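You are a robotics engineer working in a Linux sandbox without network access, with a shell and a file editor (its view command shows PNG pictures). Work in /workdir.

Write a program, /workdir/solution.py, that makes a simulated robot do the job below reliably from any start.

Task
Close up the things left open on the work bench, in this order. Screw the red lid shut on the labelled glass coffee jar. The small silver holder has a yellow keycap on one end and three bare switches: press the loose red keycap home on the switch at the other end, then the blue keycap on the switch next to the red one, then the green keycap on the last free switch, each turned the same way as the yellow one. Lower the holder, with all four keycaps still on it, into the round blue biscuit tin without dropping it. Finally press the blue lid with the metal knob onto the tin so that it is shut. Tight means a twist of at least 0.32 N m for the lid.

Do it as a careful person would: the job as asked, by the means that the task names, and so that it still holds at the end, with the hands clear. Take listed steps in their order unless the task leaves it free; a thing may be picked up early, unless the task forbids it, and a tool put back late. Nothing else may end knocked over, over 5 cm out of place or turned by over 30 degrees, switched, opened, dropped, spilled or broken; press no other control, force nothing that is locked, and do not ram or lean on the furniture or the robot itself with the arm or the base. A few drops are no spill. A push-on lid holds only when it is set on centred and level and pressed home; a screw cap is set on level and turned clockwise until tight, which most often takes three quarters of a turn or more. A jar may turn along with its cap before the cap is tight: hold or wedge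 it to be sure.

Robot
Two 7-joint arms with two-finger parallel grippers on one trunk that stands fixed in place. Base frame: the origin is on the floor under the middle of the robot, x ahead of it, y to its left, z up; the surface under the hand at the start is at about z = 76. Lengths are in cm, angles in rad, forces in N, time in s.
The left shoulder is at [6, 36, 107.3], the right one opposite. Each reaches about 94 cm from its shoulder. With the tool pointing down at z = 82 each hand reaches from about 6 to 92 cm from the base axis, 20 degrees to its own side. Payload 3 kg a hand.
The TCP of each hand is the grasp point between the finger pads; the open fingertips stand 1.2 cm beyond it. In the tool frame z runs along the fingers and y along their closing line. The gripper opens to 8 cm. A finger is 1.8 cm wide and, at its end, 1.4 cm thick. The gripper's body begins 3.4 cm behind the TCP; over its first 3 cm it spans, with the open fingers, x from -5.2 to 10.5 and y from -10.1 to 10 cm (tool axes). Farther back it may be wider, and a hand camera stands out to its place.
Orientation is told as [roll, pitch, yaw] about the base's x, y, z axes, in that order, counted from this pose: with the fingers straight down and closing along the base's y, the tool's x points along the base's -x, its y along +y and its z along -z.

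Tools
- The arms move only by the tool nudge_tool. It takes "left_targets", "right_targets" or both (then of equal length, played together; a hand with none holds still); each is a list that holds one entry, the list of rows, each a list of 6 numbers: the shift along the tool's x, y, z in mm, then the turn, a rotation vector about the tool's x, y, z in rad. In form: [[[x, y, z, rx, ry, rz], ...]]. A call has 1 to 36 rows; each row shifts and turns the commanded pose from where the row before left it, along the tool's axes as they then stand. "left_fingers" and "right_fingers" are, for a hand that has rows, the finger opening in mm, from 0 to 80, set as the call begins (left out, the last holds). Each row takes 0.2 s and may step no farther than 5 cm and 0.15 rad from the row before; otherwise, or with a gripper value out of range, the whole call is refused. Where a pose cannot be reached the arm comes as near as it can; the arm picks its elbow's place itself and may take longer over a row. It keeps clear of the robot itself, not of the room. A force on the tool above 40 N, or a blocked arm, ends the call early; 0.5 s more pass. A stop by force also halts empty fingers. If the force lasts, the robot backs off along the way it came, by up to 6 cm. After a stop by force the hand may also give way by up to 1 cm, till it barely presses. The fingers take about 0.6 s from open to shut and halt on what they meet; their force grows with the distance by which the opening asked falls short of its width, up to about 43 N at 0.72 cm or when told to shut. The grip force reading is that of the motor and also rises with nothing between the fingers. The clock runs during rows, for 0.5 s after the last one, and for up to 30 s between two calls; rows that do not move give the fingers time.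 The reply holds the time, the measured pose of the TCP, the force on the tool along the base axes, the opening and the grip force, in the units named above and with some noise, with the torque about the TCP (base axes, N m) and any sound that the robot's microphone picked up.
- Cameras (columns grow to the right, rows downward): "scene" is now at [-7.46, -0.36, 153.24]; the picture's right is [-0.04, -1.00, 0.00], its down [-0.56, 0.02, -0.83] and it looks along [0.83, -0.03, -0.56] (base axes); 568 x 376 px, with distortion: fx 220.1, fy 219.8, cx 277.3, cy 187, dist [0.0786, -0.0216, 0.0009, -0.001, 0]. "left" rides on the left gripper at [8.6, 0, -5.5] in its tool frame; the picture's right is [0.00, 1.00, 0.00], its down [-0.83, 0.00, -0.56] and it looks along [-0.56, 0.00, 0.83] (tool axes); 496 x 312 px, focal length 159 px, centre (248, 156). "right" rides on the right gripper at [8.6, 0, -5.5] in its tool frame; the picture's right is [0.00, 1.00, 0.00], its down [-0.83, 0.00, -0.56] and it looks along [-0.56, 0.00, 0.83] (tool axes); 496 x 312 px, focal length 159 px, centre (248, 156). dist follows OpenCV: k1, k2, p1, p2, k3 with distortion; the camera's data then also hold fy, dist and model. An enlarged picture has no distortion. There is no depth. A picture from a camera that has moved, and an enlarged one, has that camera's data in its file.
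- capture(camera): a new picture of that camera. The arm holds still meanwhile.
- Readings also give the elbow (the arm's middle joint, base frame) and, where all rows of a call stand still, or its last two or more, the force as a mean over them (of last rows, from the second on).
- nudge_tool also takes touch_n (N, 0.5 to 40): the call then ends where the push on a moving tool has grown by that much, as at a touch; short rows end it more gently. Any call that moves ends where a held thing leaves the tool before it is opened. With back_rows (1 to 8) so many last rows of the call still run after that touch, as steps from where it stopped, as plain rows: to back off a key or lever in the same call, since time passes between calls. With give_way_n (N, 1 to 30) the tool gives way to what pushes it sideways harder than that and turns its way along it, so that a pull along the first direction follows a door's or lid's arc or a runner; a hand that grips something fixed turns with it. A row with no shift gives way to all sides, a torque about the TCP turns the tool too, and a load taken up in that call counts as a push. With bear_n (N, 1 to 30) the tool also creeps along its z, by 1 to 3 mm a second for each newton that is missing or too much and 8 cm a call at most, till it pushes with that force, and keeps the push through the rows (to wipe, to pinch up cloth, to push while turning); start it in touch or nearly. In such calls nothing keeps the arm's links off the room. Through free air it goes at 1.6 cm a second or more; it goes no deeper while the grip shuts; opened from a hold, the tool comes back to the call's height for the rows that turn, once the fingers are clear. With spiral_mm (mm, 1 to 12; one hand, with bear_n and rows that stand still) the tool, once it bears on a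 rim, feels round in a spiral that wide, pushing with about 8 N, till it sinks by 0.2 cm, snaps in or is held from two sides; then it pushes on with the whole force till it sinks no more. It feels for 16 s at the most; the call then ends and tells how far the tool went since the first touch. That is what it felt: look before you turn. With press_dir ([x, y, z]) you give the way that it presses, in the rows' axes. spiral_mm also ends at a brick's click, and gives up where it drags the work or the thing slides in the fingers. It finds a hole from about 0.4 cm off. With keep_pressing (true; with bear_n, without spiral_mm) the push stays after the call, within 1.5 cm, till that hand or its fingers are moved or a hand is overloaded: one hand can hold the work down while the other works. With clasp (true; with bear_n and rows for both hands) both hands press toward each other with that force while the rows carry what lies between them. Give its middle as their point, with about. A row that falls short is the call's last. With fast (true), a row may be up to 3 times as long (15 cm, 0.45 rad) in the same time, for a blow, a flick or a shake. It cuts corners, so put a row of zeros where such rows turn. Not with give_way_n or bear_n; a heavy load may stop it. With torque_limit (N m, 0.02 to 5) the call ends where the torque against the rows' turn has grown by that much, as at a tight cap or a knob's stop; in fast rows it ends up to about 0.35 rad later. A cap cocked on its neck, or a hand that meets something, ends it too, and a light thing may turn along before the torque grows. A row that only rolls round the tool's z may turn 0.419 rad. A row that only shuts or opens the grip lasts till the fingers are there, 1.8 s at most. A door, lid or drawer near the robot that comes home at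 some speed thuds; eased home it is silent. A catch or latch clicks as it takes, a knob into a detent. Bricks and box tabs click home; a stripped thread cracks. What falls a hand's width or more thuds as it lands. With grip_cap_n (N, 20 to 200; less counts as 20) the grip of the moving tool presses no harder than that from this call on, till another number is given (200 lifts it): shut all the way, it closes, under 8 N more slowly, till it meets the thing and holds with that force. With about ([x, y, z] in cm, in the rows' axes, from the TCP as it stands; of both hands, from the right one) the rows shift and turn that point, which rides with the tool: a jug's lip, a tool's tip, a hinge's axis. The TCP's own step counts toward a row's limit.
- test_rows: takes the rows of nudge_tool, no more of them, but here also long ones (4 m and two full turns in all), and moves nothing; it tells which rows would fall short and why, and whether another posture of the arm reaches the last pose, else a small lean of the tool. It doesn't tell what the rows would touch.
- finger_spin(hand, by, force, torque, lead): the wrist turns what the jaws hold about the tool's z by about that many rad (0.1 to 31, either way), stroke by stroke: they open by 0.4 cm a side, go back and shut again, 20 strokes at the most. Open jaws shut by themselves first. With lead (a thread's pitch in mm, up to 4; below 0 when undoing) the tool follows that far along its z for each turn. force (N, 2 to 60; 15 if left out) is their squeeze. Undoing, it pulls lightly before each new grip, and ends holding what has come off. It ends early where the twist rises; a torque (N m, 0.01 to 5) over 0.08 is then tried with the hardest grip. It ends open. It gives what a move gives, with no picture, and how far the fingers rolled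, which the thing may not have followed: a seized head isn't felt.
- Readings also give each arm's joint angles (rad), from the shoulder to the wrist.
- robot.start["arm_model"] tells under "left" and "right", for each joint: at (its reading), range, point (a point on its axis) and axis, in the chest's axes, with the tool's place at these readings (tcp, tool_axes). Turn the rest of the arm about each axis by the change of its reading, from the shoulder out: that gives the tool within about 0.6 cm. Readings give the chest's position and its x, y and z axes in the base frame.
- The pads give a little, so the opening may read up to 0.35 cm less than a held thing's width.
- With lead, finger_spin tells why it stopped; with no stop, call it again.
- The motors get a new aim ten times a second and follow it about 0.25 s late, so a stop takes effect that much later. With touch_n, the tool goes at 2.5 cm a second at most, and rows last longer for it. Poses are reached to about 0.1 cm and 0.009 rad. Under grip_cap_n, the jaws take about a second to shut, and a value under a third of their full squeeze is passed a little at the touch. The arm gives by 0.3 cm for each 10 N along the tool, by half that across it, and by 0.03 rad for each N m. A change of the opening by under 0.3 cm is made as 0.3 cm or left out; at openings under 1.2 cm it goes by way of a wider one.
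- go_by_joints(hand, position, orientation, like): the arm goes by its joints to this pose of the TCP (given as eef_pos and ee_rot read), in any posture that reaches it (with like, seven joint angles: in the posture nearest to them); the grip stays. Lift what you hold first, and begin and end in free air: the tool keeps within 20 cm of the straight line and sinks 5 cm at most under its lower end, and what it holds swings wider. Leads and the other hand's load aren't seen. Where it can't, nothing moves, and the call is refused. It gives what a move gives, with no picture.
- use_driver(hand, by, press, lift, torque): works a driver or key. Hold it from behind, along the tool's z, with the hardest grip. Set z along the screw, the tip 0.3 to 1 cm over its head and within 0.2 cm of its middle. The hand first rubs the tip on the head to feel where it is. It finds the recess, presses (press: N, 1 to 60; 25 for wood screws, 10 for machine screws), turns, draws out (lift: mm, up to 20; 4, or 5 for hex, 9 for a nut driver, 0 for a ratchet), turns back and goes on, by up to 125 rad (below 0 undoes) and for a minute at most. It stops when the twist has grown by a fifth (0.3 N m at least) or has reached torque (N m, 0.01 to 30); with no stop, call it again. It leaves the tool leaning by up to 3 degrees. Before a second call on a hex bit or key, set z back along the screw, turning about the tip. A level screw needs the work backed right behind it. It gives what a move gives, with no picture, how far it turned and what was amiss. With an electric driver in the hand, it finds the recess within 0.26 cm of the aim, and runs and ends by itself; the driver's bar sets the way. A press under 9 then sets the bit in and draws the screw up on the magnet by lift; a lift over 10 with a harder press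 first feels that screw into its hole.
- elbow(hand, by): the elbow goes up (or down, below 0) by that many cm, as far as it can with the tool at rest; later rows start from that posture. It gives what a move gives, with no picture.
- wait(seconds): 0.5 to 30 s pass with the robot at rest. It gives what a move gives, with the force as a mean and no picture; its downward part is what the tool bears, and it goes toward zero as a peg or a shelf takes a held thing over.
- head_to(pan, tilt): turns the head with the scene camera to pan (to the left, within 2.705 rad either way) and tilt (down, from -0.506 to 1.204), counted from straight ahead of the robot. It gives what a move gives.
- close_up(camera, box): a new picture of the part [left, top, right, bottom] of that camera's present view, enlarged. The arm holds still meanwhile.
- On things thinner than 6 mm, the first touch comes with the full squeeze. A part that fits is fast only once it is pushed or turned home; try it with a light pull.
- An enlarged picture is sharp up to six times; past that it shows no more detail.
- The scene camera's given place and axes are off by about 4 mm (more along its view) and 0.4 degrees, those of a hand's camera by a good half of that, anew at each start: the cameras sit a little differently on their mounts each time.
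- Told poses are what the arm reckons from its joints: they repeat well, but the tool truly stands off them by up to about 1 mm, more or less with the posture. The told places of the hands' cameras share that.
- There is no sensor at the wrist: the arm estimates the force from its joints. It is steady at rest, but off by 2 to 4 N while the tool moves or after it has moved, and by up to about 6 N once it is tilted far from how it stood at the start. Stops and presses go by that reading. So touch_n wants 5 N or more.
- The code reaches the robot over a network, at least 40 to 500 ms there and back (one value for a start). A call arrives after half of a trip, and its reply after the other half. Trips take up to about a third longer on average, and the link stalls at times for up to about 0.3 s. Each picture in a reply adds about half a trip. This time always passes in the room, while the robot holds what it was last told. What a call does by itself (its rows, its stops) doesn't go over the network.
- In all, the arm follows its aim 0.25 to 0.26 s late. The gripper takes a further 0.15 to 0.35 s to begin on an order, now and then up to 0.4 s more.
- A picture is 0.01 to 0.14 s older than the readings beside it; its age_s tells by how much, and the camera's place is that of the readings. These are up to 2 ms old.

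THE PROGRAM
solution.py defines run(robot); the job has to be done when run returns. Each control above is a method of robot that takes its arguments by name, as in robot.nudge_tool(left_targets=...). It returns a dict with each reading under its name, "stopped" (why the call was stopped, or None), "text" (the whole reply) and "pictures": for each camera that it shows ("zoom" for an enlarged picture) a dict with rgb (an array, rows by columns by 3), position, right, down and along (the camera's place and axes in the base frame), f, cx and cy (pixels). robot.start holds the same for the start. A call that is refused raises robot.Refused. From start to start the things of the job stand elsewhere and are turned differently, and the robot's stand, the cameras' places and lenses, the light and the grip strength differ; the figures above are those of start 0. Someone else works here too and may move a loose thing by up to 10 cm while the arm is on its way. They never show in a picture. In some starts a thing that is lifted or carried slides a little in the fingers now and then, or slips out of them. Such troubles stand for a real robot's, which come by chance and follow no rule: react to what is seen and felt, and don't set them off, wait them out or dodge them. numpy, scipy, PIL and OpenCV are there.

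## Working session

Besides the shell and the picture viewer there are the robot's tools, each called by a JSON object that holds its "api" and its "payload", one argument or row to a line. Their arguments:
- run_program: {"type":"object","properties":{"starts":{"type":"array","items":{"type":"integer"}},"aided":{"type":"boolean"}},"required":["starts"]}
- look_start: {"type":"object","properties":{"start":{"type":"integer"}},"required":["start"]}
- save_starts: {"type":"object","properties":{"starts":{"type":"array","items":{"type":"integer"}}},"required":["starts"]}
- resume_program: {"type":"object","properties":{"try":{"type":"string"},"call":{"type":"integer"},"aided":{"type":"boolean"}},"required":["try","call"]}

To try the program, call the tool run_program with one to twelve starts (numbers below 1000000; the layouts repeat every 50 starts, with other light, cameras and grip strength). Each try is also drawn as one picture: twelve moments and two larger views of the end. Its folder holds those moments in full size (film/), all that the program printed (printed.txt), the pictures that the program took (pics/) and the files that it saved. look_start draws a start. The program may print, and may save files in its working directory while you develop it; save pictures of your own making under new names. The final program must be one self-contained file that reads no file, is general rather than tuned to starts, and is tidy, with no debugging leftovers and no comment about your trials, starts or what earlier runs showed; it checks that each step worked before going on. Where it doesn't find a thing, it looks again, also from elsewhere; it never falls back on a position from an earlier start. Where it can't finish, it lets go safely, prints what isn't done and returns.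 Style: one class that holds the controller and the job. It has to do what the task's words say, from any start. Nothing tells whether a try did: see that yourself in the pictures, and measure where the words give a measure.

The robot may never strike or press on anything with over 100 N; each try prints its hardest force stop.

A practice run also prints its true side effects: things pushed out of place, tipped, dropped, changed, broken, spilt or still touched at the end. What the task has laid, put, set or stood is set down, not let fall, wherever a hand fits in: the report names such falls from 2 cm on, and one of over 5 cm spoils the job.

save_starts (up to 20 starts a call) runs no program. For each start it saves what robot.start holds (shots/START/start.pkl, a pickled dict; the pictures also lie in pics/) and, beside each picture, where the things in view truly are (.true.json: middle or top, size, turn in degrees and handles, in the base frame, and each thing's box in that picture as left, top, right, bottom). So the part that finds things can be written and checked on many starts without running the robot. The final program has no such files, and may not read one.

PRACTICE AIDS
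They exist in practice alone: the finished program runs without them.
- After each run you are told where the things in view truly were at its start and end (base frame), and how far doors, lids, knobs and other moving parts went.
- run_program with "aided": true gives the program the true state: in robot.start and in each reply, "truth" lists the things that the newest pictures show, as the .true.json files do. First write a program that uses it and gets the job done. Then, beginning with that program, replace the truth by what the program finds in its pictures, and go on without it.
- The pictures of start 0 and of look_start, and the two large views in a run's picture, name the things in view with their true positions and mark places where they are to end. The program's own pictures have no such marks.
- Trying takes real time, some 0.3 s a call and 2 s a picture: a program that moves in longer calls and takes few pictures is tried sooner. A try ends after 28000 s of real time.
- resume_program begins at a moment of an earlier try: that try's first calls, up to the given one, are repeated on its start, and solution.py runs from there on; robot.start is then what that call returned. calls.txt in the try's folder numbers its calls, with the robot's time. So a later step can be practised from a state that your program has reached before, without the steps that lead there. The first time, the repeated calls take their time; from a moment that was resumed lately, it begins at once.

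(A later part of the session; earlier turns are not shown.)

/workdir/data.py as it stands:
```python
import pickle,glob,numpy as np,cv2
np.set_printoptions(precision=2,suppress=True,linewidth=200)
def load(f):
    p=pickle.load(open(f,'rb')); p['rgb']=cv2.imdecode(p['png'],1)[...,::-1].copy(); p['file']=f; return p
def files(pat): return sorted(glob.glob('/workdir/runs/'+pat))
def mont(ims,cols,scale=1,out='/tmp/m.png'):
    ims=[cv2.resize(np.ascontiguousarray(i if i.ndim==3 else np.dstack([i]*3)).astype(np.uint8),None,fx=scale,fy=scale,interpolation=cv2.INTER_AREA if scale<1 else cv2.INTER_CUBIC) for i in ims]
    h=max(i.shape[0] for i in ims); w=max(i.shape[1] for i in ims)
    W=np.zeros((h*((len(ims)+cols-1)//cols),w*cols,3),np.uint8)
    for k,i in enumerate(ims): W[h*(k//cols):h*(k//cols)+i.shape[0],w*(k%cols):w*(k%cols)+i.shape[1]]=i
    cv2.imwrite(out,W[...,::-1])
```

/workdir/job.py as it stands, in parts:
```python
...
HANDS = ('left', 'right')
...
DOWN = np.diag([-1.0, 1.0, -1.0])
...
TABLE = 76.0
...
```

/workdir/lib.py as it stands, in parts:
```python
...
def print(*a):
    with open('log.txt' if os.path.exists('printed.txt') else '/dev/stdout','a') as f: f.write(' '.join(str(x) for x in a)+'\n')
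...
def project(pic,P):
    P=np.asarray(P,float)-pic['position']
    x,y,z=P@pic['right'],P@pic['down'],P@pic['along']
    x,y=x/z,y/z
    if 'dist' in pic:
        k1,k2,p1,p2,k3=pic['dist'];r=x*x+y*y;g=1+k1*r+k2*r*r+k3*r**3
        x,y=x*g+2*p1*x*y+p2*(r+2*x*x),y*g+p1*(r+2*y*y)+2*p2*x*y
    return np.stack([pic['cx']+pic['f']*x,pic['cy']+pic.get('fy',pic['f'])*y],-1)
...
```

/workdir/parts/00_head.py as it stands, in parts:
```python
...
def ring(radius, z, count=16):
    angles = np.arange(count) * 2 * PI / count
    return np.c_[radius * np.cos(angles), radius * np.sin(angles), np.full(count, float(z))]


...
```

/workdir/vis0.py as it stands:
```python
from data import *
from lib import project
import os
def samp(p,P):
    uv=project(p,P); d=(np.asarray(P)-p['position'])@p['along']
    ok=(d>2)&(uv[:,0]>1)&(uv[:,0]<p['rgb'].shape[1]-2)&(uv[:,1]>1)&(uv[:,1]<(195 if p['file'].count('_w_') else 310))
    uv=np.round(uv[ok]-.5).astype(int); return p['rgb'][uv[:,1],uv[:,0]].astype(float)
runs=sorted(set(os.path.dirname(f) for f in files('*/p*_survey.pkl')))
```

View /tmp/m.png

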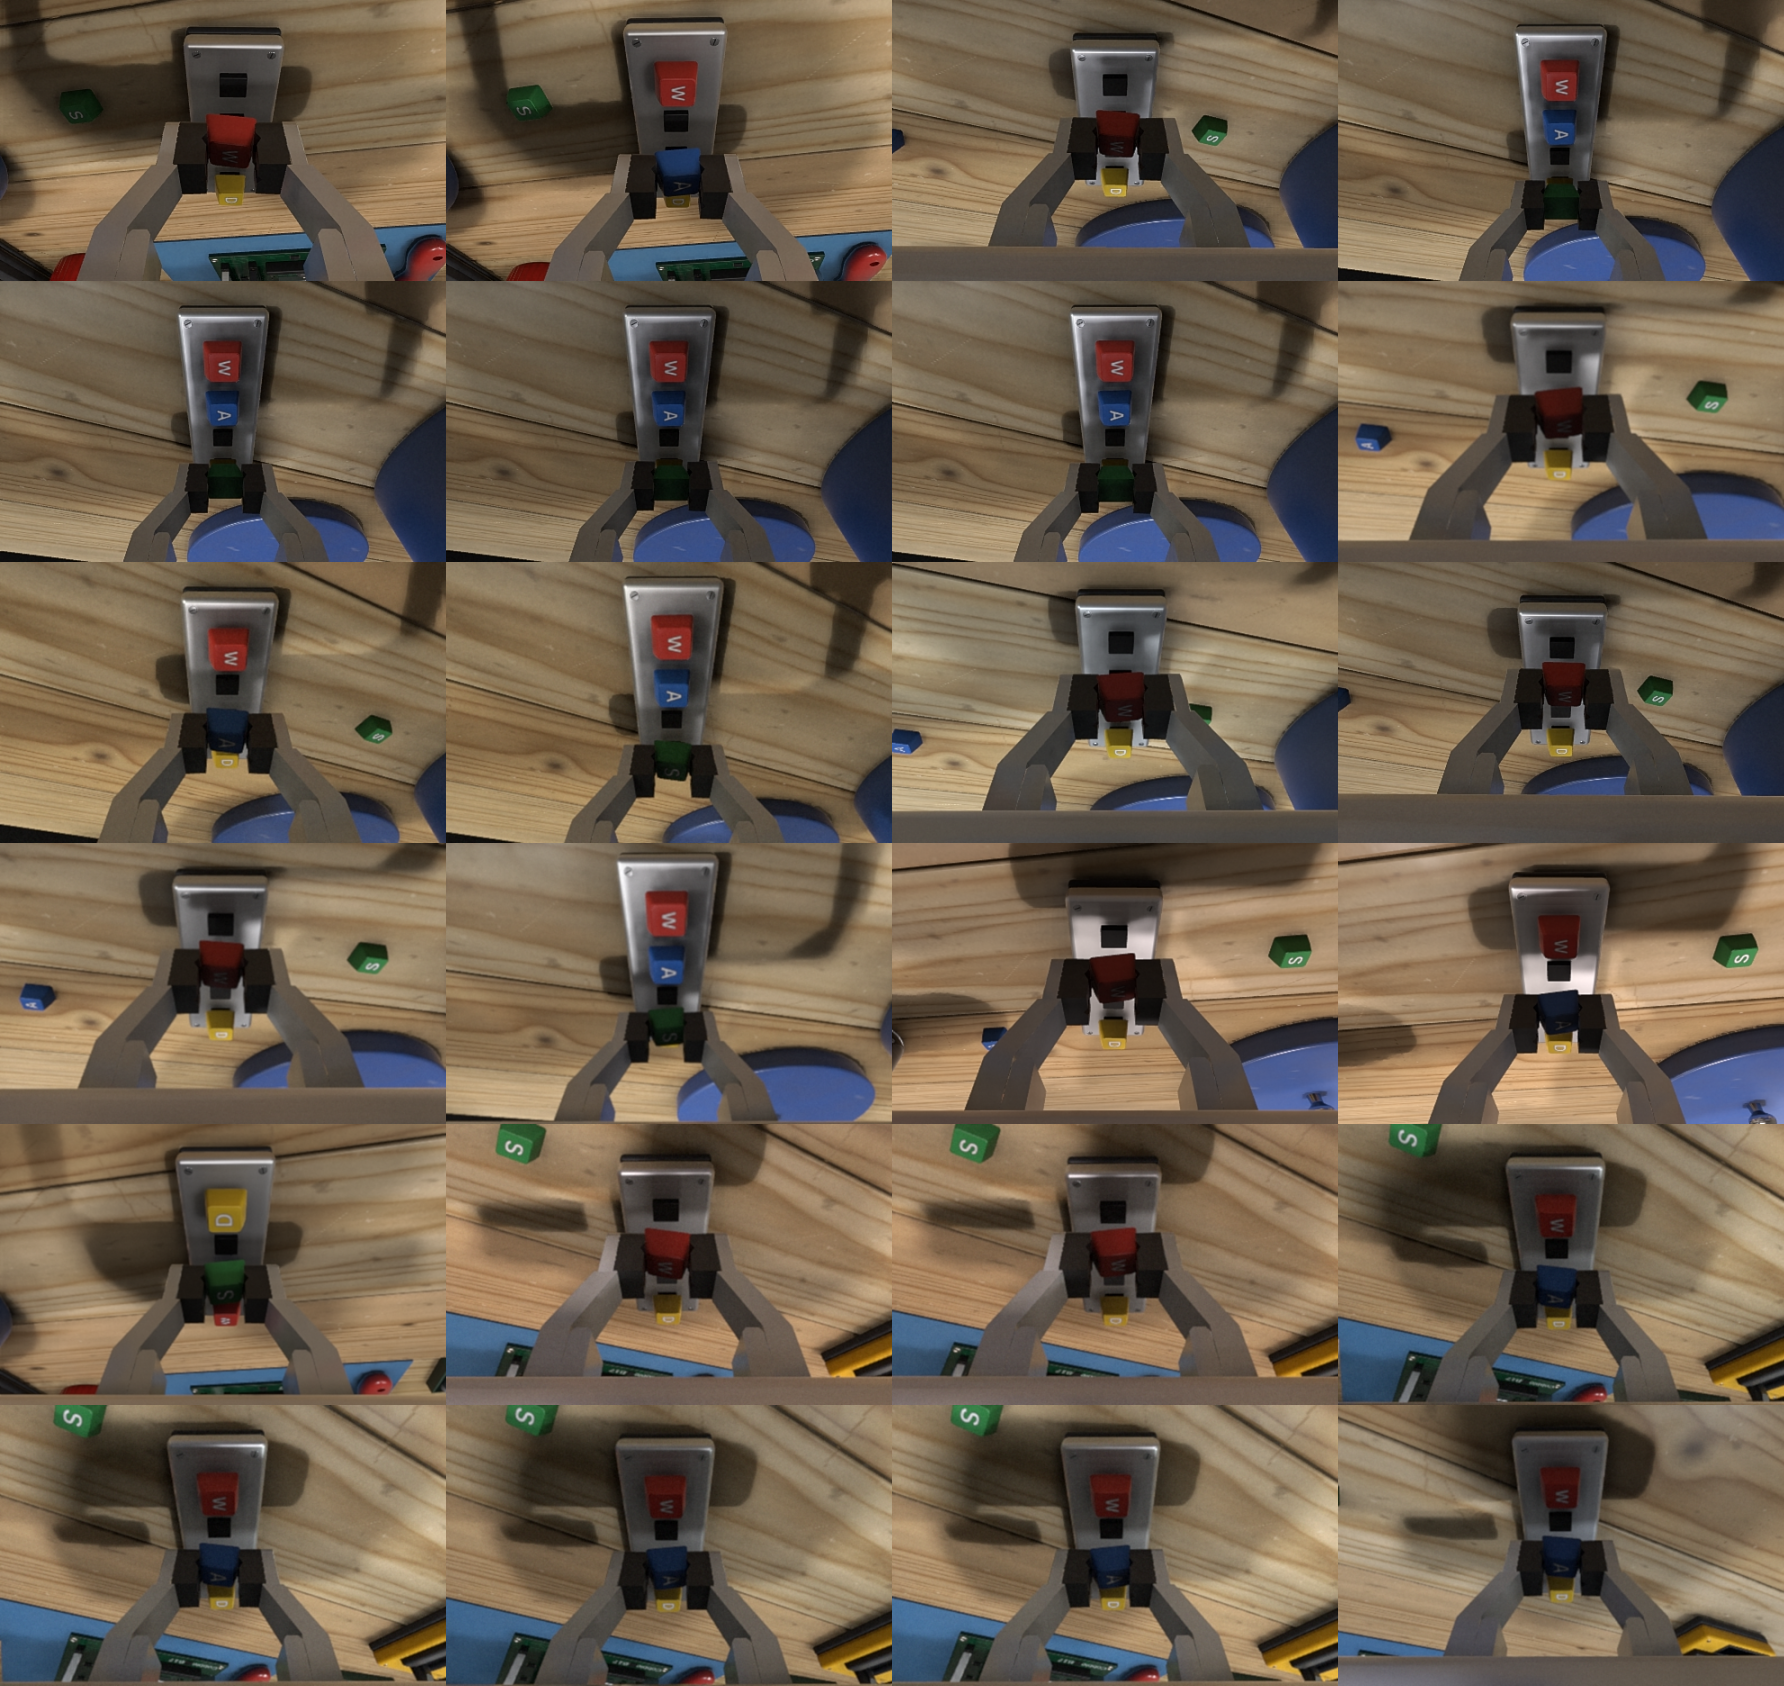

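```bash
cd /workdir && python - <<'E'
from vis0 import *
# finger geometry in the picture: overlay candidate points
import job
from job import *
ims=[]
for f in [files('030_start9/p003*')[0],files('030_start9/p133*')[0],files('030_start9/p247*')[0],files('030_start9/p035*')[0]]:
    p=load(f); h=p['camera']; st=p['state']
    R=Rotation.from_euler('xyz',st[h+'_ee_rot']).as_matrix()@DOWN; o=np.array(st[h+'_eef_pos']); half=st[h+'_finger_gap']/2
    im=cv2.resize(p['rgb'],None,fx=1.8,fy=1.8)
    for s in(-1,1):
        for seg in (((1.1,-.2,1.5),(1.1,1.8,1.5),(1.2,-.2,-1.2),(1.2,2.3,-1.2)),((1.3,0.2,-1.2),(1.3,2.3,-1.2),(1.4,-.2,-3.4),(1.4,3.,-3.4))):
            P=np.array([(x*t,s*(half+y),z) for x,y,z in seg for t in(-1,1)])
            uv=project(p,o+P@R.T)*1.8; cv2.polylines(im,[cv2.convexHull(uv.astype(np.int32))],True,(0,255,0))
    uv=project(p,o+np.array([(1.9,-20,-3.2),(1.9,20,-3.2)])@R.T)*1.8; cv2.line(im,*[tuple(map(int,q)) for q in uv],(255,0,0))
    ims.append(im)
mont(ims,2)
E
```

```text
(no output)
```

View /tmp/m.png

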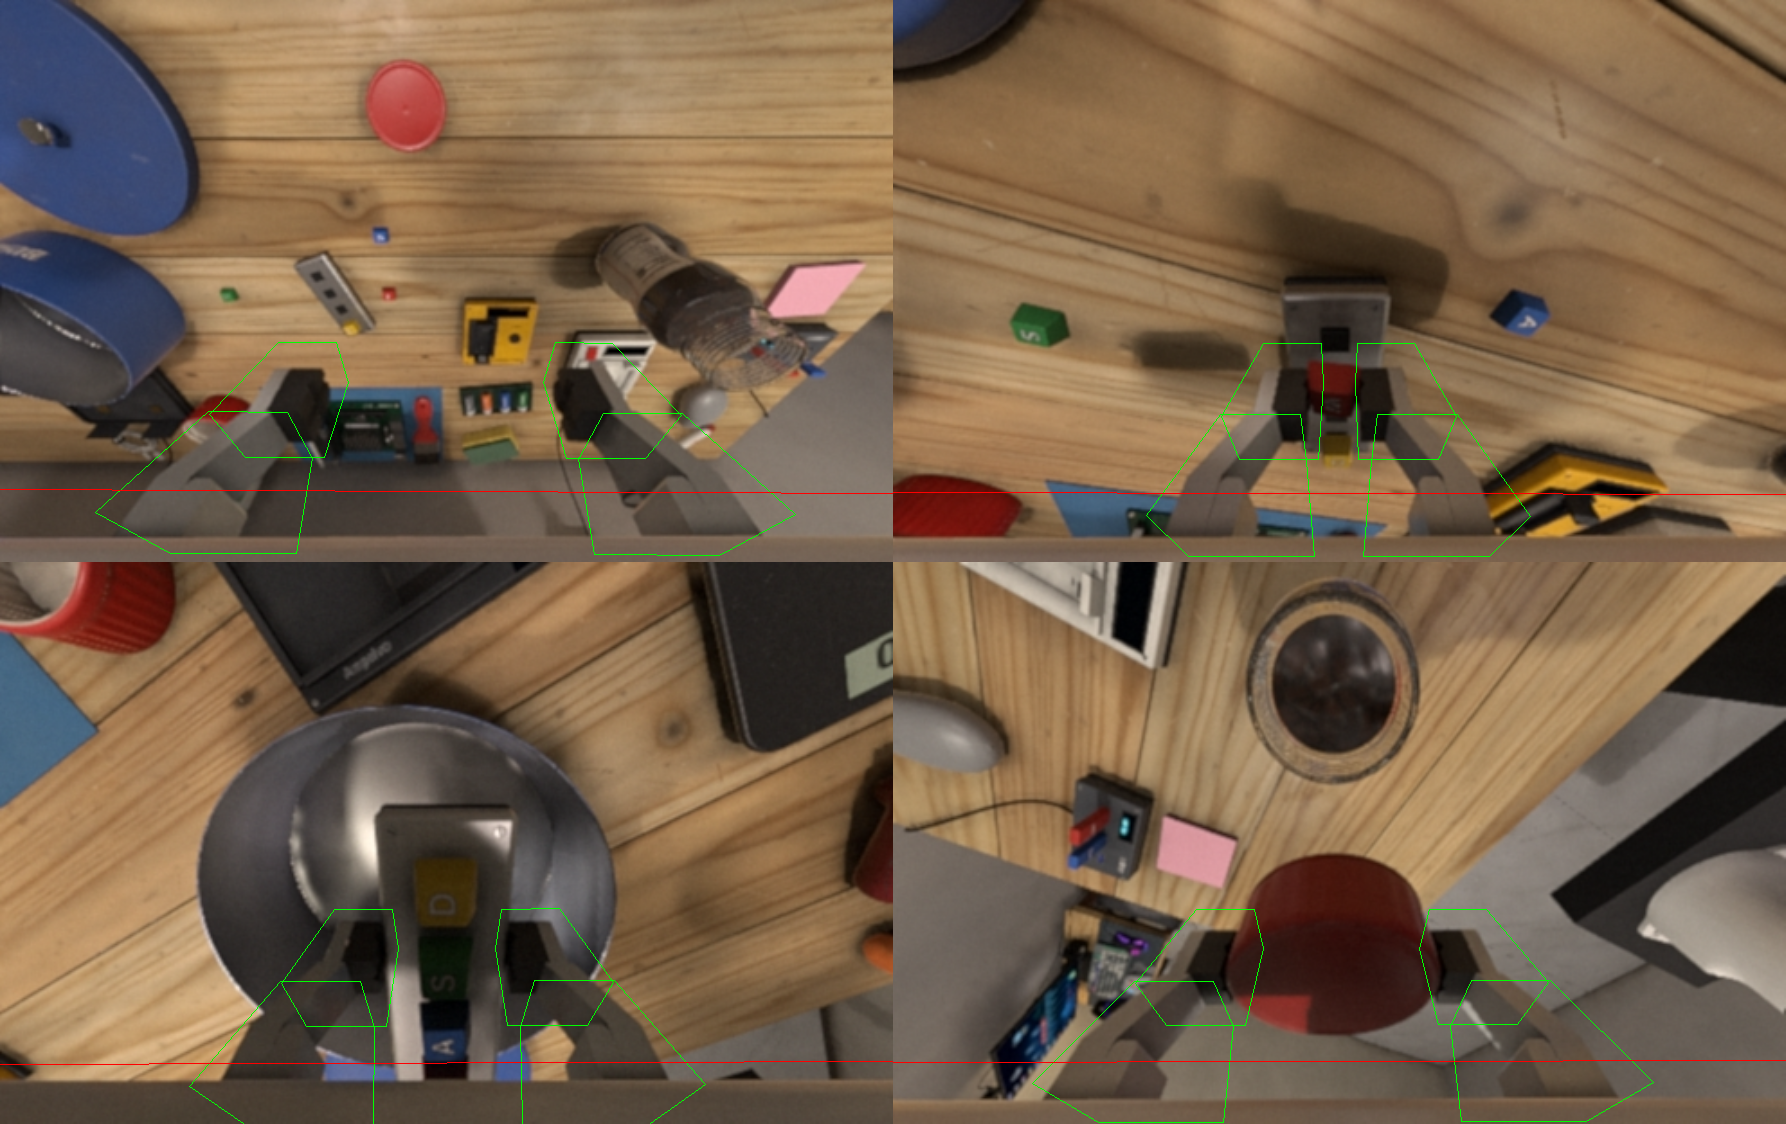

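```bash
cd /workdir && cat > vp.py <<'E'
"""vision prototype"""
from job import *
import time
GREY_OVER_WOOD=np.array([-0.15,0,0.28])
def pixels(view, points):
    local = (points - view['eye']) @ view['axes']
    return view['centre'] + view['f'] * local[..., :2] / np.maximum(local[..., 2:], 0.05)
def sample(image, at):
    return cv2.remap(image, at.astype(np.float32), None, cv2.INTER_LINEAR, borderValue=(np.nan,)*4)
def grid(x,y,z,cell):
    xs,ys=np.meshgrid(np.arange(*x,cell),np.arange(*y,cell),indexing='ij')
    return np.dstack([xs,ys,np.full(xs.shape,z)])
def blur(image,sigma):
    seen=np.isfinite(image)
    total=cv2.GaussianBlur(np.where(seen,image,0).astype(np.float32),(0,0),sigma)
    weight=cv2.GaussianBlur(seen.astype(np.float32),(0,0),sigma)
    return np.where(seen,total/np.maximum(weight,1e-6),np.nan).astype(np.float32)
def corrected(view,change):
    return {**view,'eye':view['eye']+view['axes']@change[:3],'axes':view['axes']@Rotation.from_rotvec(change[3:]/20).as_matrix()}
def finger_points(opening,side):
    return np.array([(x,side*(opening/20+out),z) for x in (-1,1) for out,z in ((-.05,1.3),(1.5,1.3),(2.1,-1),(-.05,-1.3),(3,-3.6),(.3,-3.6))])
def make_view(p,balance=np.zeros(3),change=np.zeros(6)):
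    h=p['camera']; st=p['state']
    R=Rotation.from_euler('xyz',st[h+'_ee_rot']).as_matrix()@DOWN; o=np.array(st[h+'_eef_pos'])
    v=dict(eye=np.array(p['position']),axes=np.array([p[k] for k in('right','down','along')]).T,f=p['f'],centre=np.array([p['cx'],p['cy']])-.5)
    v=corrected(v,change)
    tone=(np.log(cv2.GaussianBlur(p['rgb'].astype(np.float32),(0,0),.6)+4)-balance).astype(np.float32)
    cover=np.zeros(tone.shape[:2],np.uint8)
    for P in [finger_points(10*st[h+'_finger_gap'],s) for s in(-1,1)]+[np.array(list(product([1.9],(-20,20),(-3.9,-9))))]:
        cv2.fillConvexPoly(cover,cv2.convexHull(np.clip(pixels(v,o+P@R.T),-3e4,3e4).astype(np.int32)),1)
    v['raw']=tone.copy(); tone[cover>0]=np.nan; v['tone']=tone; v['p']=p; v['R']=R; v['o']=o
    return v
def white_balance(views):
    pts=grid((45,85),(-30,50),TABLE,1)
    t=np.vstack([sample(v['tone'],pixels(v,pts)).reshape(-1,3) for v in views]); t=t[np.isfinite(t[:,0])]
    chroma=t-t[:,1:2]; m=np.median(chroma,0)
    for r in(.2,.1): m=np.median(chroma[np.linalg.norm(chroma-m,axis=1)<r],0)
    return np.median(t[np.linalg.norm(chroma-m,axis=1)<.1],0)+GREY_OVER_WOOD
def ramp(v,a,b): return np.clip((v-a)/(b-a),0,1)
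def colour(tone,name):
    r,g,b=np.moveaxis(tone,-1,0)
    if name=='wood': return ramp(np.hypot(r-g+GREY_OVER_WOOD[0],b-g+GREY_OVER_WOOD[2]),.22,.12)
def calibrate(views,start=np.zeros(6),verbose=False,levels=((.6,5),(.3,3),(.15,2))):
    cell=.15; plane=grid((36,96),(-45,65),TABLE,cell)
    change=start.copy()
    for sigma,stride in levels:
        grains=[]
        for view in views:
            view=corrected(view,change); at=pixels(view,plane)
            tone=sample(view['tone'],at)
            wood=(colour(tone,'wood')>.5)&(np.linalg.norm(plane-view['eye'],axis=2)<1.6*(view['eye'][2]-TABLE))
            wood=cv2.erode(cv2.morphologyEx(wood.astype(np.uint8),cv2.MORPH_CLOSE,np.ones((3,3))),np.ones((7,7)))>0
            light=np.where(wood,tone.mean(2),np.nan)
            grain=blur(light,sigma/cell)-blur(light,3*sigma/cell)
            grains.append(grain/np.sqrt(blur(grain**2,2/cell)+1e-5))
        base=change.copy(); points=plane[::stride,::stride]
        def mismatch(change):
            seen=[]
            for view,grain in zip(views,grains):
                a,b=corrected(view,change),corrected(view,base)
                rays=(points-a['eye'])@a['axes']@b['axes'].T
                hit=b['eye']+rays*(TABLE-b['eye'][2])/rays[...,2:]
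                seen.append(ndimage.map_coordinates(grain,np.moveaxis((hit-plane[0,0])[...,:2]/cell,-1,0),order=1,cval=np.nan))
            return np.concatenate([(p-q).ravel() for p,q in combinations(seen,2)])
        used=np.isfinite(mismatch(base))
        res=least_squares(lambda c:np.r_[np.nan_to_num(mismatch(c)[used],nan=1.),(c)*3],change,loss='soft_l1',f_scale=.7,diff_step=None,xtol=1e-2,ftol=1e-4,max_nfev=12)
        change=res.x
        if verbose: print(sigma,change,used.sum(),'rms %.2f'%np.sqrt(np.mean(res.fun**2)),res.nfev)
    return change
E
python - <<'E'
from vis0 import *
from vp import *
for r in [runs[0],runs[2],runs[7],runs[10]]:
  for h in HANDS:
    ps=[load(f) for f in sorted(glob.glob(r+f'/p*_{h}_w_survey.pkl'))]
    bal=white_balance([make_view(p) for p in ps]); vs=[make_view(p,bal) for p in ps]
    t=time.time(); print(r[-11:],h); c=calibrate(vs,verbose=True); print('t',time.time()-t)
E
```

```text
/024_start0 left
0.6 [-0.071  0.031  0.082 -0.074 -0.033 -0.033] 17683 rms 0.67 12
0.3 [-0.071  0.031  0.082 -0.074 -0.033 -0.033] 48316 rms 0.54 4
0.15 [-0.196  0.009  0.164 -0.072  0.003 -0.001] 108631 rms 0.49 12
t 3.465552806854248
/024_start0 right
0.6 [-0.005 -0.02  -0.004  0.047  0.086  0.   ] 14319 rms 0.59 9
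0.3 [-0.026  0.01   0.002  0.069  0.131 -0.04 ] 40251 rms 0.42 12
0.15 [-0.052  0.039 -0.036  0.077  0.13  -0.022] 91256 rms 0.39 12
t 4.332350492477417
/025_start2 left
0.6 [-0.003  0.009  0.014 -0.046 -0.016  0.051] 19651 rms 0.65 9
0.3 [ 0.033  0.054 -0.001 -0.035 -0.039  0.094] 53970 rms 0.50 12
0.15 [ 0.063  0.09   0.002 -0.012 -0.073  0.097] 121748 rms 0.47 12
t 4.774983882904053
/025_start2 right
0.6 [ 0.025 -0.073 -0.037  0.082  0.002  0.012] 14276 rms 0.59 8
0.3 [ 0.025 -0.073 -0.037  0.082  0.002  0.012] 40272 rms 0.44 4
0.15 [ 0.093 -0.101 -0.068  0.071 -0.021  0.043] 90598 rms 0.41 12
t 3.2390851974487305
/028_start5 left
0.6 [ 0.    -0.091 -0.01   0.109  0.046 -0.005] 16745 rms 0.65 8
0.3 [ 0.    -0.091 -0.01   0.109  0.046 -0.005] 47646 rms 0.57 4
0.15 [ 0.009 -0.223 -0.003  0.046  0.072 -0.042] 107093 rms 0.54 12
t 3.3463962078094482
/028_start5 right
0.6 [-0.003  0.001 -0.003  0.02  -0.035  0.   ] 14029 rms 0.57 7
0.3 [-0.003  0.001 -0.003  0.02  -0.035  0.   ] 39277 rms 0.45 4
0.15 [-0.     0.008 -0.05   0.011 -0.054  0.024] 87923 rms 0.42 12
t 3.352586269378662
/028_start9 left
0.6 [ 0.078 -0.001  0.003  0.035  0.032  0.084] 21148 rms 0.73 12
0.3 [0.154 0.001 0.028 0.027 0.03  0.081] 59145 rms 0.55 11
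0.15 [ 0.207 -0.002  0.021  0.024  0.027  0.064] 132446 rms 0.50 12
t 4.488467693328857
/028_start9 right
0.6 [ 0.     0.053  0.05  -0.094  0.001 -0.004] 17942 rms 0.60 7
0.3 [ 0.     0.053  0.05  -0.094  0.001 -0.004] 49011 rms 0.47 4
0.15 [ 0.     0.053  0.05  -0.094  0.001 -0.004] 110169 rms 0.48 4
t 1.3408946990966797
```

```bash
cd /workdir && cat >> vp.py <<'E'
def on_table(view,rays):
    return view['eye']+rays*(TABLE-view['eye'][2])/rays[...,2:]
def grain_of(view,plane,cell,sigma):
    """The table's grain in a view, and how it shifts with each of the camera's six errors."""
    tone=sample(view['tone'],pixels(view,plane))
    rays=plane-view['eye']
    wood=(colour(tone,'wood')>.5)&(np.linalg.norm(rays,axis=2)<-1.6*rays[...,2])
    wood=cv2.erode(cv2.morphologyEx(wood.astype(np.uint8),cv2.MORPH_CLOSE,np.ones((3,3))),np.ones((5,5)))>0
    light=np.where(wood,tone.mean(2),np.nan)
    grain=blur(light,sigma/cell)-blur(light,3*sigma/cell)
    grain/=np.sqrt(blur(grain**2,2/cell)+1e-5)
    slope=np.dstack(np.gradient(grain,cell))[::2,::2]; rays=rays[::2,::2]; plane=plane[::2,::2]
    out=[grain[::2,::2]]
    for step in .01*np.eye(6):
        moved=corrected(view,step)
        shift=on_table(moved,rays@view['axes']@moved['axes'].T)-plane
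        out.append((slope*shift[...,:2]).sum(2)/.01)
    return np.dstack(out).reshape(-1,7)
def calibrate(views,start=np.zeros(6),verbose=False,levels=(.7,.7,.7,.4,.4,.4,.2,.2,.2,.2)):
    cell=.2; plane=grid((36,96),(-45,65),TABLE,cell)
    change=start.copy()
    for sigma in levels:
        grains=[grain_of(corrected(view,change),plane,cell,sigma) for view in views]
        rows=np.vstack([a-b for a,b in combinations(grains,2)]); rows=rows[np.isfinite(rows).all(1)]
        w=1/(1+(rows[:,:1]/.7)**2)
        A=(w*rows[:,1:]).T@rows[:,1:]; b=(w*rows[:,1:]).T@rows[:,0]
        prior=300*np.eye(6)
        change=change+1.3*np.linalg.solve(A+prior,b-prior@change)
        if verbose: print(sigma,change,len(rows),'rms %.2f'%np.sqrt(np.mean(rows[:,0]**2)))
    return change
E
python - <<'E'
from vis0 import *
from vp import *
for r in [runs[0],runs[7]]:
  for h in HANDS:
    ps=[load(f) for f in sorted(glob.glob(r+f'/p*_{h}_w_survey.pkl'))]
    bal=white_balance([make_view(p) for p in ps]); vs=[make_view(p,bal) for p in ps]
    t=time.time(); print(r[-11:],h); c=calibrate(vs,verbose=True); print('t',time.time()-t)
E
```

```text
/024_start0 left
0.7 [-0.229 -0.015  0.188 -0.057  0.05   0.001] 61284 rms 0.76
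0.7 [-0.272 -0.06   0.311 -0.073  0.049 -0.004] 60153 rms 0.69
0.7 [-0.279 -0.093  0.391 -0.076  0.044 -0.007] 59686 rms 0.68
0.4 [-0.29  -0.091  0.394 -0.081  0.053  0.005] 59361 rms 0.55
0.4 [-0.288 -0.086  0.397 -0.079  0.053  0.007] 59309 rms 0.55
0.4 [-0.287 -0.081  0.4   -0.076  0.053  0.006] 59311 rms 0.55
0.2 [-0.253 -0.082  0.4   -0.077  0.039  0.002] 59306 rms 0.48
0.2 [-0.248 -0.077  0.403 -0.074  0.037  0.001] 59304 rms 0.47
0.2 [-0.246 -0.073  0.406 -0.072  0.036  0.001] 59300 rms 0.47
0.2 [-0.245 -0.07   0.41  -0.07   0.035  0.   ] 59298 rms 0.47
t 2.0377891063690186
/024_start0 right
0.7 [-0.126  0.045 -0.065  0.059  0.118  0.012] 50182 rms 0.64
0.7 [-0.131  0.049 -0.07   0.07   0.146 -0.005] 51407 rms 0.61
0.7 [-0.123  0.05  -0.056  0.076  0.153 -0.019] 51578 rms 0.60
0.4 [-0.115  0.081 -0.066  0.091  0.164 -0.038] 51559 rms 0.46
0.4 [-0.104  0.095 -0.067  0.099  0.162 -0.042] 51608 rms 0.46
0.4 [-0.101  0.103 -0.064  0.104  0.163 -0.041] 51652 rms 0.45
0.2 [-0.087  0.125 -0.077  0.114  0.157 -0.041] 51689 rms 0.36
0.2 [-0.084  0.138 -0.086  0.12   0.157 -0.041] 51771 rms 0.36
0.2 [-0.083  0.144 -0.091  0.123  0.157 -0.04 ] 51862 rms 0.36
0.2 [-0.082  0.147 -0.094  0.124  0.157 -0.04 ] 51904 rms 0.36
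t 2.029665946960449
/028_start5 left
0.7 [ 0.041 -0.11  -0.044  0.067  0.018 -0.023] 59075 rms 0.78
0.7 [-0.008 -0.208  0.005  0.054  0.044 -0.021] 60278 rms 0.68
0.7 [-0.039 -0.279  0.045  0.03   0.06  -0.02 ] 59988 rms 0.67
0.4 [-0.028 -0.31   0.088  0.019  0.075 -0.034] 59692 rms 0.58
0.4 [-0.028 -0.327  0.118  0.015  0.082 -0.039] 59514 rms 0.58
0.4 [-0.03  -0.336  0.142  0.014  0.085 -0.041] 59366 rms 0.58
0.2 [-0.    -0.344  0.151  0.009  0.078 -0.046] 59307 rms 0.53
0.2 [ 0.001 -0.342  0.16   0.012  0.078 -0.047] 59287 rms 0.53
0.2 [ 0.001 -0.341  0.167  0.014  0.078 -0.047] 59263 rms 0.53
0.2 [ 0.002 -0.339  0.173  0.016  0.078 -0.047] 59289 rms 0.53
t 2.0484278202056885
/028_start5 right
0.7 [ 0.012 -0.012 -0.009  0.007 -0.045  0.004] 49207 rms 0.59
0.7 [ 0.001  0.006 -0.028  0.012 -0.057  0.02 ] 49281 rms 0.58
0.7 [-0.005  0.021 -0.05   0.016 -0.061  0.029] 49382 rms 0.58
0.4 [-0.005  0.026 -0.052  0.021 -0.056  0.021] 49440 rms 0.49
0.4 [-0.002  0.026 -0.051  0.021 -0.054  0.018] 49485 rms 0.49
0.4 [-0.001  0.025 -0.05   0.021 -0.053  0.017] 49530 rms 0.49
0.2 [ 0.013  0.028 -0.07   0.018 -0.052  0.011] 49521 rms 0.41
0.2 [ 0.015  0.029 -0.084  0.016 -0.05   0.008] 49566 rms 0.41
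0.2 [ 0.015  0.029 -0.098  0.014 -0.049  0.007] 49552 rms 0.41
0.2 [ 0.015  0.029 -0.11   0.012 -0.048  0.006] 49617 rms 0.41
t 1.8171725273132324
```

```bash
cd /workdir && python - <<'E'
s=open('vp.py').read()
s=s.replace("""    if name=='wood': return ramp(np.hypot(r-g+GREY_OVER_WOOD[0],b-g+GREY_OVER_WOOD[2]),.22,.12)
""","""    if name=='wood': return ramp(np.hypot(r-g+GREY_OVER_WOOD[0],b-g+GREY_OVER_WOOD[2]),.22,.10)
    if name=='other': return 1-colour(tone,'wood')
    if name=='grey': return ramp(np.hypot(r-g,b-g),.24,.10)
    if name=='red': return ramp(np.minimum(r-g,r+b-2*g),0.0,.5)
    if name=='green': return ramp(g-np.maximum(r,b),0.03,.35)
    if name=='blue': return ramp(np.minimum(b-g,b-r),0.05,.3)
    if name=='yellow': return ramp(np.minimum(r,g)-b,0.4,.8)
    if name=='dark': return -(r+g+b)/3/.7
""")
s+='''
def box(length,width,low,high):
    return np.array(list(product((-length/2,length/2),(-width/2,width/2),(low,high))))
def cylinder(radius,low,high): return np.vstack([ring(radius,low,48),ring(radius,high,48)])
def placed(points,pose):
    return pose[:3]+points@Rotation.from_euler('ZXY',[pose[3],pose[5],pose[4]]).as_matrix().T
def edge_points(view,points,name,reach,count=64,skip=None):
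    """Points round a convex body's outline, the outward normals there, and where its colour ends."""
    at=pixels(view,points)
    order=ConvexHull(at).vertices; order=np.r_[order,order[0]]
    length=np.r_[0,np.cumsum(np.linalg.norm(np.diff(at[order],axis=0),axis=1))]
    along=np.interp((np.arange(count)+.5)/count*length[-1],length,np.arange(len(order)))
    index,part=along.astype(int),(along%1)[:,None]
    first,second=order[index],order[index+1]
    blend=np.eye(len(points))[first]*(1-part)+np.eye(len(points))[second]*part
    normal=(at[second]-at[first])@[[0,-1],[1,0]]; normal/=np.linalg.norm(normal,axis=1,keepdims=True)
    scale=view['f']/((points.mean(0)-view['eye'])@view['axes'][:,2])
    width=3
    steps=np.arange(-np.ceil(reach*scale)-width,np.ceil(reach*scale)+width+.1,.5)
    start=pixels(view,blend@points)
    prof=colour(sample(view['tone'],start[:,None]+steps[:,None]*normal[:,None]),name)
    drop=-ndimage.gaussian_filter1d(prof,2.5,axis=1,order=1,mode='nearest',truncate=2.5)*2.5*2.5
    seen=np.isfinite(drop[:,len(steps)//2])
    drop=np.nan_to_num(drop)*(1-.3*(steps/steps[-1])**2)
    best=drop.argmax(1); good=seen&(drop.max(1)>.25)
    return blend,normal,start+steps[best][:,None]*normal,good,seen,scale
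def fit_outline(view,parts,pose,free,reach,dbg=None,shape=None):
    pose=np.array(pose,float); free=list(free)
    for r in (reach,reach/2,reach/4,reach/4):
        edges=[edge_points(view,placed(points,pose),name,r) for points,name in parts]
        def misses(values):
            trial=pose.copy(); trial[free]=values
            return np.concatenate([(((pixels(view,blend@placed(points,trial))-found)*normal).sum(1)/scale)[good] for (points,_),(blend,normal,found,good,_,scale) in zip(parts,edges)]+[.02*(values-pose[free])])
        pose[free]=least_squares(misses,pose[free],loss='cauchy',f_scale=max(r/4,.02),max_nfev=20).x
    m=misses(pose[free])[:-len(free)]; tol=max(.05,1.2/edges[0][5])
    q=(abs(m)<tol).sum()/max(1,sum(e[4].sum() for e in edges))
    if dbg is not None:
        im=view['p']['rgb'].copy(); im=cv2.resize(im,None,fx=2,fy=2,interpolation=cv2.INTER_CUBIC)
        for (points,_),e in zip(parts,edges):
            cv2.polylines(im,[cv2.convexHull(((pixels(view,placed(points,pose))+.25)*2*8).astype(np.int32))],True,(255,255,255),1,cv2.LINE_AA,3)
            for f in e[2][e[3]]: cv2.circle(im,tuple(int(round(x)) for x in (f+.25)*2),1,(0,255,0),-1)
        dbg.append(im)
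    return pose,q,np.median(m) if len(m) else 0
'''
open('vp.py','w').write(s)
E
cat > cal.py <<'E'
from vis0 import *
from vp import *
C={}
for r in runs:
  for h in HANDS:
    ps=[load(f) for f in sorted(glob.glob(r+f'/p*_{h}_w_survey.pkl'))]
    bal=white_balance([make_view(p) for p in ps]); vs=[make_view(p,bal) for p in ps]
    C[r,h]=(bal,calibrate(vs)); print(r[-11:],h,C[r,h][1])
pickle.dump(C,open('cal.pkl','wb'))
E
python cal.py
```

```text
/024_start0 left [-0.246 -0.073  0.412 -0.071  0.036  0.   ]
/024_start0 right [-0.081  0.146 -0.091  0.124  0.157 -0.04 ]
/025_start1 left [-0.103 -0.196 -0.5    0.055 -0.041 -0.125]
/025_start1 right [-0.011  0.013 -0.151 -0.033 -0.068  0.005]
/025_start2 left [ 0.15   0.241  0.032  0.07  -0.099  0.072]
/025_start2 right [ 0.121 -0.174 -0.117  0.022 -0.037  0.029]
/025_start3 left [-0.175 -0.145 -0.054 -0.068 -0.052 -0.033]
/025_start3 right [ 0.152 -0.131  0.066  0.024  0.086 -0.057]
/025_start4 left [-0.133  0.035 -0.282 -0.023  0.016  0.005]
/025_start4 right [ 0.007  0.044 -0.136  0.038 -0.002  0.009]
/028_start1 left [-0.118 -0.185 -0.657  0.033 -0.027 -0.125]
/028_start1 right [-0.015  0.074 -0.138  0.003 -0.052 -0.022]
/028_start2 left [ 0.132  0.185  0.017  0.029 -0.1    0.092]
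/028_start2 right [ 0.086 -0.126 -0.     0.075 -0.031  0.043]
/028_start5 left [ 0.002 -0.341  0.167  0.014  0.078 -0.047]
/028_start5 right [ 0.014  0.031 -0.095  0.016 -0.048  0.007]
/028_start6 left [ 0.003 -0.012  0.086 -0.005 -0.002 -0.011]
/028_start6 right [ 0.21  -0.24   0.005 -0.022 -0.01   0.056]
/028_start7 left [-0.075  0.12  -0.213  0.017 -0.008 -0.001]
/028_start7 right [ 0.104  0.151 -0.267  0.085  0.043 -0.077]
/028_start9 left [ 0.222 -0.016  0.21   0.053  0.005  0.06 ]
/028_start9 right [ 0.033  0.18   0.161 -0.008 -0.007 -0.003]
030_start10 left [-0.165 -0.075 -0.033  0.067 -0.03   0.056]
030_start10 right [-0.057  0.082 -0.012  0.086 -0.026  0.096]
030_start11 left [-0.193  0.069  0.203  0.024  0.016  0.047]
030_start11 right [-0.04   0.218 -0.33  -0.02   0.02  -0.114]
/030_start2 left [ 0.119  0.171 -0.001  0.019 -0.082  0.068]
/030_start2 right [ 0.092 -0.124 -0.109  0.049 -0.037  0.032]
/030_start5 left [ 0.006 -0.323  0.178  0.027  0.077 -0.047]
/030_start5 right [ 0.025  0.058 -0.109  0.029 -0.058  0.029]
/030_start6 left [ 0.019  0.047  0.129  0.038 -0.002 -0.031]
/030_start6 right [ 0.221 -0.293 -0.138 -0.074 -0.015  0.042]
/030_start9 left [ 0.129 -0.294 -0.447 -0.215  0.038  0.088]
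/030_start9 right [ 0.048  0.119 -0.034 -0.076 -0.014 -0.014]
```

```bash
cd /workdir && python - <<'E'
from vis0 import *
from vp import *
for r in [runs[10],runs[16]]:
  for h in ['left']:
    ps=[load(f) for f in sorted(glob.glob(r+f'/p*_{h}_w_survey.pkl'))]
    for p in ps: print(p['position'],p['along'],p['age_s'],p['state']['clock'],p['state'][h+'_eef_pos'],p['state'][h+'_ee_rot'],p['state'][h+'_joint angles'])
    bal=white_balance([make_view(p) for p in ps]); vs=[make_view(p,bal) for p in ps]
    t=time.time(); print(r[-11:],h); c=calibrate(vs,verbose=True); print('t',time.time()-t)
E
head -30 runs/030_start9/log.txt | cut -c1-200
```

```text
[ 47.47  17.02 105.51] [ 0.563 -0.002 -0.827] 0.038 3.9 [55.94, 16.98, 99.99] [0.0, 0.0, -0.002] [0.161, 0.045, 0.204, 2.208, -0.012, 0.89, 0.372]
[ 54.98  25.48 105.55] [ 0.068 -0.559 -0.826] 0.034 7.1 [55.94, 16.98, 100.01] [-0.004, 0.002, -1.447] [0.131, 0.047, 0.236, 2.206, -0.014, 0.894, -1.073]
[ 64.36  19.09 105.56] [-0.545 -0.137 -0.827] 0.05 10.3 [55.94, 17.03, 100.03] [0.0, 0.0, -2.901] [0.099, 0.045, 0.265, 2.21, -0.016, 0.888, -2.525]
[ 61.82  43.66 111.54] [-0.506 -0.243 -0.828] 0.044 12.5 [53.99, 40.01, 106.0] [0.004, 0.002, -2.702] [-0.101, -0.183, 0.017, 2.309, 0.005, 1.014, -2.791]
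[ 45.51  40.02 111.45] [ 0.565  0.003 -0.825] 0.042 17.5 [53.99, 40.04, 105.96] [0.002, -0.003, 0.005] [-0.288, -0.188, 0.197, 2.311, 0.042, 1.012, -0.11]
/028_start9 left
0.7 [ 0.049  0.006 -0.002  0.031  0.022  0.049] 72991 rms 0.78
0.7 [0.099 0.003 0.026 0.043 0.016 0.069] 73649 rms 0.76
0.7 [0.14  0.003 0.061 0.051 0.003 0.076] 73577 rms 0.76
0.4 [ 0.187 -0.004  0.092  0.041  0.003  0.067] 73383 rms 0.61
0.4 [ 0.198 -0.006  0.121  0.043  0.006  0.064] 73020 rms 0.61
0.4 [ 0.203 -0.006  0.149  0.047  0.008  0.063] 72861 rms 0.61
0.2 [ 0.218 -0.015  0.166  0.046  0.005  0.062] 72709 rms 0.49
0.2 [ 0.22  -0.016  0.182  0.048  0.006  0.061] 72582 rms 0.49
0.2 [ 0.221 -0.016  0.196  0.05   0.005  0.061] 72502 rms 0.49
0.2 [ 0.222 -0.016  0.21   0.053  0.005  0.06 ] 72419 rms 0.49
t 1.9230256080627441
[ 47.47  17.02 105.51] [ 0.563 -0.002 -0.827] 0.038 3.9 [55.94, 16.98, 99.99] [0.0, 0.0, -0.002] [0.161, 0.045, 0.204, 2.208, -0.012, 0.89, 0.372]
[ 55.02  25.49 105.55] [ 0.065 -0.56  -0.826] 0.054 7.1 [55.94, 16.98, 100.01] [-0.004, 0.002, -1.452] [0.131, 0.047, 0.236, 2.204, -0.014, 0.894, -1.079]
[ 64.37  19.03 105.52] [-0.546 -0.136 -0.827] 0.036 10.3 [55.95, 16.97, 100.01] [0.0, 0.0, -2.901] [0.099, 0.047, 0.265, 2.208, -0.016, 0.89, -2.525]
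[ 61.75  43.72 111.52] [-0.507 -0.242 -0.827] 0.03 12.5 [53.92, 40.06, 105.99] [0.002, 0.0, -2.704] [-0.101, -0.185, 0.016, 2.311, 0.005, 1.016, -2.791]
[ 45.46  40.02 111.49] [ 0.566  0.001 -0.824] 0.028 17.5 [53.95, 40.04, 106.01] [0.0, -0.003, 0.003] [-0.29, -0.19, 0.197, 2.313, 0.044, 1.012, -0.113]
/030_start9 left
0.7 [ 0.036 -0.131 -0.072 -0.044  0.023  0.041] 72944 rms 0.78
0.7 [ 0.053 -0.214 -0.108 -0.085  0.032  0.061] 73602 rms 0.76
0.7 [ 0.06  -0.268 -0.136 -0.118  0.034  0.072] 73532 rms 0.76
0.4 [ 0.09  -0.294 -0.187 -0.157  0.039  0.07 ] 73412 rms 0.63
0.4 [ 0.098 -0.305 -0.238 -0.176  0.042  0.072] 73420 rms 0.63
0.4 [ 0.099 -0.311 -0.285 -0.189  0.044  0.074] 73444 rms 0.63
0.2 [ 0.119 -0.315 -0.332 -0.203  0.041  0.078] 73528 rms 0.55
0.2 [ 0.125 -0.31  -0.374 -0.21   0.04   0.082] 73668 rms 0.55
0.2 [ 0.127 -0.303 -0.412 -0.213  0.039  0.086] 73751 rms 0.55
0.2 [ 0.129 -0.294 -0.447 -0.215  0.038  0.088] 73954 rms 0.55
t 1.8487870693206787
  1   2.5 r travel<park<survey_views [ 37.93 -44.   107.94   0.     0.     0.  ] F [0.8, -1.6, -0.3] Tz 0.09 g 7.99 0.1  
  2   3.9 l survey_views<survey<_run_code [55.94 16.98 99.99 -0.    0.    0.  ] F [-0.8, -0.9, -1.1] Tz 0.11 g 7.99 0.1  
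  3 capture left survey
  4   7.1 l survey_views<survey<_run_code [ 55.94  16.98 100.01  -1.45   0.    -0.  ] F [0.6, 0.8, 0.9] Tz 0.05 g 7.99 0.0  
  5 capture left survey
  6  10.3 l survey_views<survey<_run_code [ 55.95  16.97 100.01  -2.9    0.     0.  ] F [-0.5, 0.7, -1.8] Tz 0.13 g 7.99 0.1  
  7 capture left survey
  8  12.5 l survey_views<survey<_run_code [ 53.92  40.06 105.99  -2.7    0.     0.  ] F [-0.2, -0.8, 0.0] Tz -0.04 g 7.99 0.1  
  9 capture left survey
 10  17.5 l survey_views<survey<_run_code [ 53.95  40.04 106.01   0.    -0.     0.  ] F [-1.1, -0.4, 0.2] Tz 0.04 g 7.99 0.0  
 11 capture left survey
 12  19.6 l travel<park<survey_views [ 37.92  43.97 107.89   0.    -0.    -0.  ] F [-0.3, -0.2, -1.1] Tz 0.06 g 7.99 0.2  
 13  22.7 r survey_views<survey<_run_code [58.04 -4.   99.92  0.    0.   -0.  ] F [0.9, -1.8, -0.2] Tz -0.11 g 7.99 0.1  
 14 capture right survey
 15  25.9 r survey_views<survey<_run_code [58.04 -4.08 99.93  1.45  0.    0.  ] F [0.7, -0.8, 0.2] Tz 0.06 g 7.99 0.1  
 16 capture right survey
 17  29.1 r survey_views<survey<_run_code [58.05 -4.01 99.92  2.9  -0.    0.  ] F [0.2, 1.0, -1.1] Tz 0.0 g 7.99 0.0  
 18 capture right survey
 19  31.0 r survey_views<survey<_run_code [ 56.   -22.09 105.98   2.7    0.    -0.  ] F [1.7, -2.0, 0.4] Tz 0.03 g 7.99 0.1  
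 20 capture right survey
 21  36.0 r survey_views<survey<_run_code [ 55.97 -22.04 105.93  -0.    -0.    -0.  ] F [0.9, -1.8, -1.1] Tz 0.08 g 7.99 0.0  
 22 capture right survey
 23 capture scene survey
PRINT done: finding the things
 24  38.5 r travel<park<travel [ 37.97 -44.   107.89  -0.     0.     0.01] F [1.0, -1.5, -1.1] Tz 0.1 g 7.99 0.1  
 25  42.0 l travel<fetch<put_lid_on [49.09 13.95 85.96  0.    0.    0.  ] F [-1.6, 2.2, -1.3] Tz 0.08 g 7.99 0.1  
 26 capture left red lid
 27 close_up left red lid
 28  43.0 l take<fetch<put_lid_on [49.06 14.   85.96  0.    0.    0.  ] F [-1.7, 2.2, -1.6] Tz 0.1 g 7.99 0.1  
 29  47.1 l lower<take<fetch [49.05 14.02 78.11  0.    0.    0.  ] F [-1.5, -0.4, 1.7] Tz 0.14 g 7.99 0.1  
```

```bash
cd /workdir && cat >> vis0.py <<'E'
def tplace(t): return np.array([*t['centre'][:2],t['foot_top_z'][0],np.radians(t['yaw']),0,0])
def views(pat,cal=True):
    from vp import make_view
    C=pickle.load(open('/workdir/cal.pkl','rb'))
    for f in files(pat):
        p=load(f); k=(os.path.dirname(f),p['camera'])
        if k in C: yield make_view(p,C[k][0],C[k][1]*cal)
def short(v): return v['p']['file'].split('/')[-2][-10:]+'/'+v['p']['file'].split('/')[-1][:-4]
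E
python - <<'E'
from vis0 import *
from vp import *
CAP=np.vstack([box(1.7,1.7,0,0.05),box(1.25,1.25,.94,.95)+[0,.06,0]])
ims=[];E=[]
for v in views('*/p*_z_[rbg]*keycap.pkl'):
    n=v['p']['tag']; t=v['p']['truth'].get(n)
    if not t or t['tilt']>3 or t['foot_top_z'][0]>76.2: continue
    q=tplace(t); q[2]=76
    pose,qual,m=fit_outline(v,[(CAP,n.split()[0])],q+[.2,-.2,0,.1,0,0],(0,1,3),.6,ims)
    e=v['R'].T@(pose-q)[:3]; E.append([*e[:2],pose[3]-q[3],qual,m])
    if len(E)%6==0: print(short(v),np.array(E[-1]))
E=np.array(E); print(len(E),'mean',E.mean(0),'sd',E.std(0),'max',abs(E).max(0),'minq',E[:,3].min())
mont([i[100:524,250:750] for i in ims[::12][:12]],4,.9)
E
```

```text
024_start0/p195_left_z_greenkeycap [ 0.213 -0.064 -0.017  0.766 -0.014]
025_start1/p130_left_z_bluekeycap [ 0.139  0.049  0.006  1.    -0.006]
025_start2/p129_left_z_redkeycap [-0.046  0.037  0.008  0.906 -0.019]
025_start3/p132_left_z_redkeycap [ 0.003 -0.018  0.004  0.922 -0.026]
025_start3/p200_left_z_bluekeycap [ 0.033 -0.098 -0.015  1.    -0.022]
025_start3/p266_right_z_greenkeycap [-0.165  0.168  0.005  0.656 -0.015]
025_start4/p169_left_z_bluekeycap [ 0.249  0.009 -0.006  1.    -0.015]
025_start4/p235_left_z_greenkeycap [ 0.147 -0.075 -0.005  0.766 -0.006]
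028_start1/p138_left_z_greenkeycap [ 0.035 -0.017 -0.005  0.859 -0.008]
028_start2/p147_left_z_greenkeycap [-0.082 -0.046  0.004  0.859 -0.018]
028_start2/p192_left_z_greenkeycap [-0.047 -0.038 -0.004  0.844 -0.011]
028_start2/p347_left_z_greenkeycap [-0.056 -0.035 -0.004  0.844 -0.008]
028_start5/p190_left_z_bluekeycap [-0.094 -0.099  0.001  0.984 -0.021]
028_start5/p345_right_z_greenkeycap [-0.017 -0.057  0.003  0.828 -0.006]
028_start6/p325_right_z_bluekeycap [-0.031 -0.009 -0.013  1.    -0.016]
028_start7/p086_left_z_redkeycap [-0.047  0.017  0.     1.    -0.014]
028_start7/p212_left_z_greenkeycap [-0.074  0.017  0.008  0.828 -0.006]
028_start9/p182_left_z_redkeycap [-0.268  0.037  0.003  0.641 -0.019]
028_start9/p430_left_z_bluekeycap [-0.202  0.049 -0.009  1.    -0.028]
30_start10/p127_left_z_bluekeycap [-0.087 -0.093 -0.002  1.    -0.023]
30_start11/p181_right_z_greenkeycap [ 0.046 -0.076 -0.02   0.812 -0.028]
030_start2/p158_left_z_greenkeycap [ 0.005 -0.051  0.002  0.844 -0.013]
030_start5/p172_left_z_greenkeycap [ 0.023  0.122 -0.019  0.844 -0.027]
030_start6/p154_right_z_greenkeycap [ 0.038  0.009  0.007  0.812 -0.014]
030_start9/p159_left_z_bluekeycap [-0.129 -0.09  -0.004  0.547 -0.027]
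154 mean [-0.006 -0.008 -0.005  0.895 -0.018] sd [0.107 0.072 0.008 0.117 0.008] max [0.291 0.215 0.032 1.    0.04 ] minq 0.53125
```

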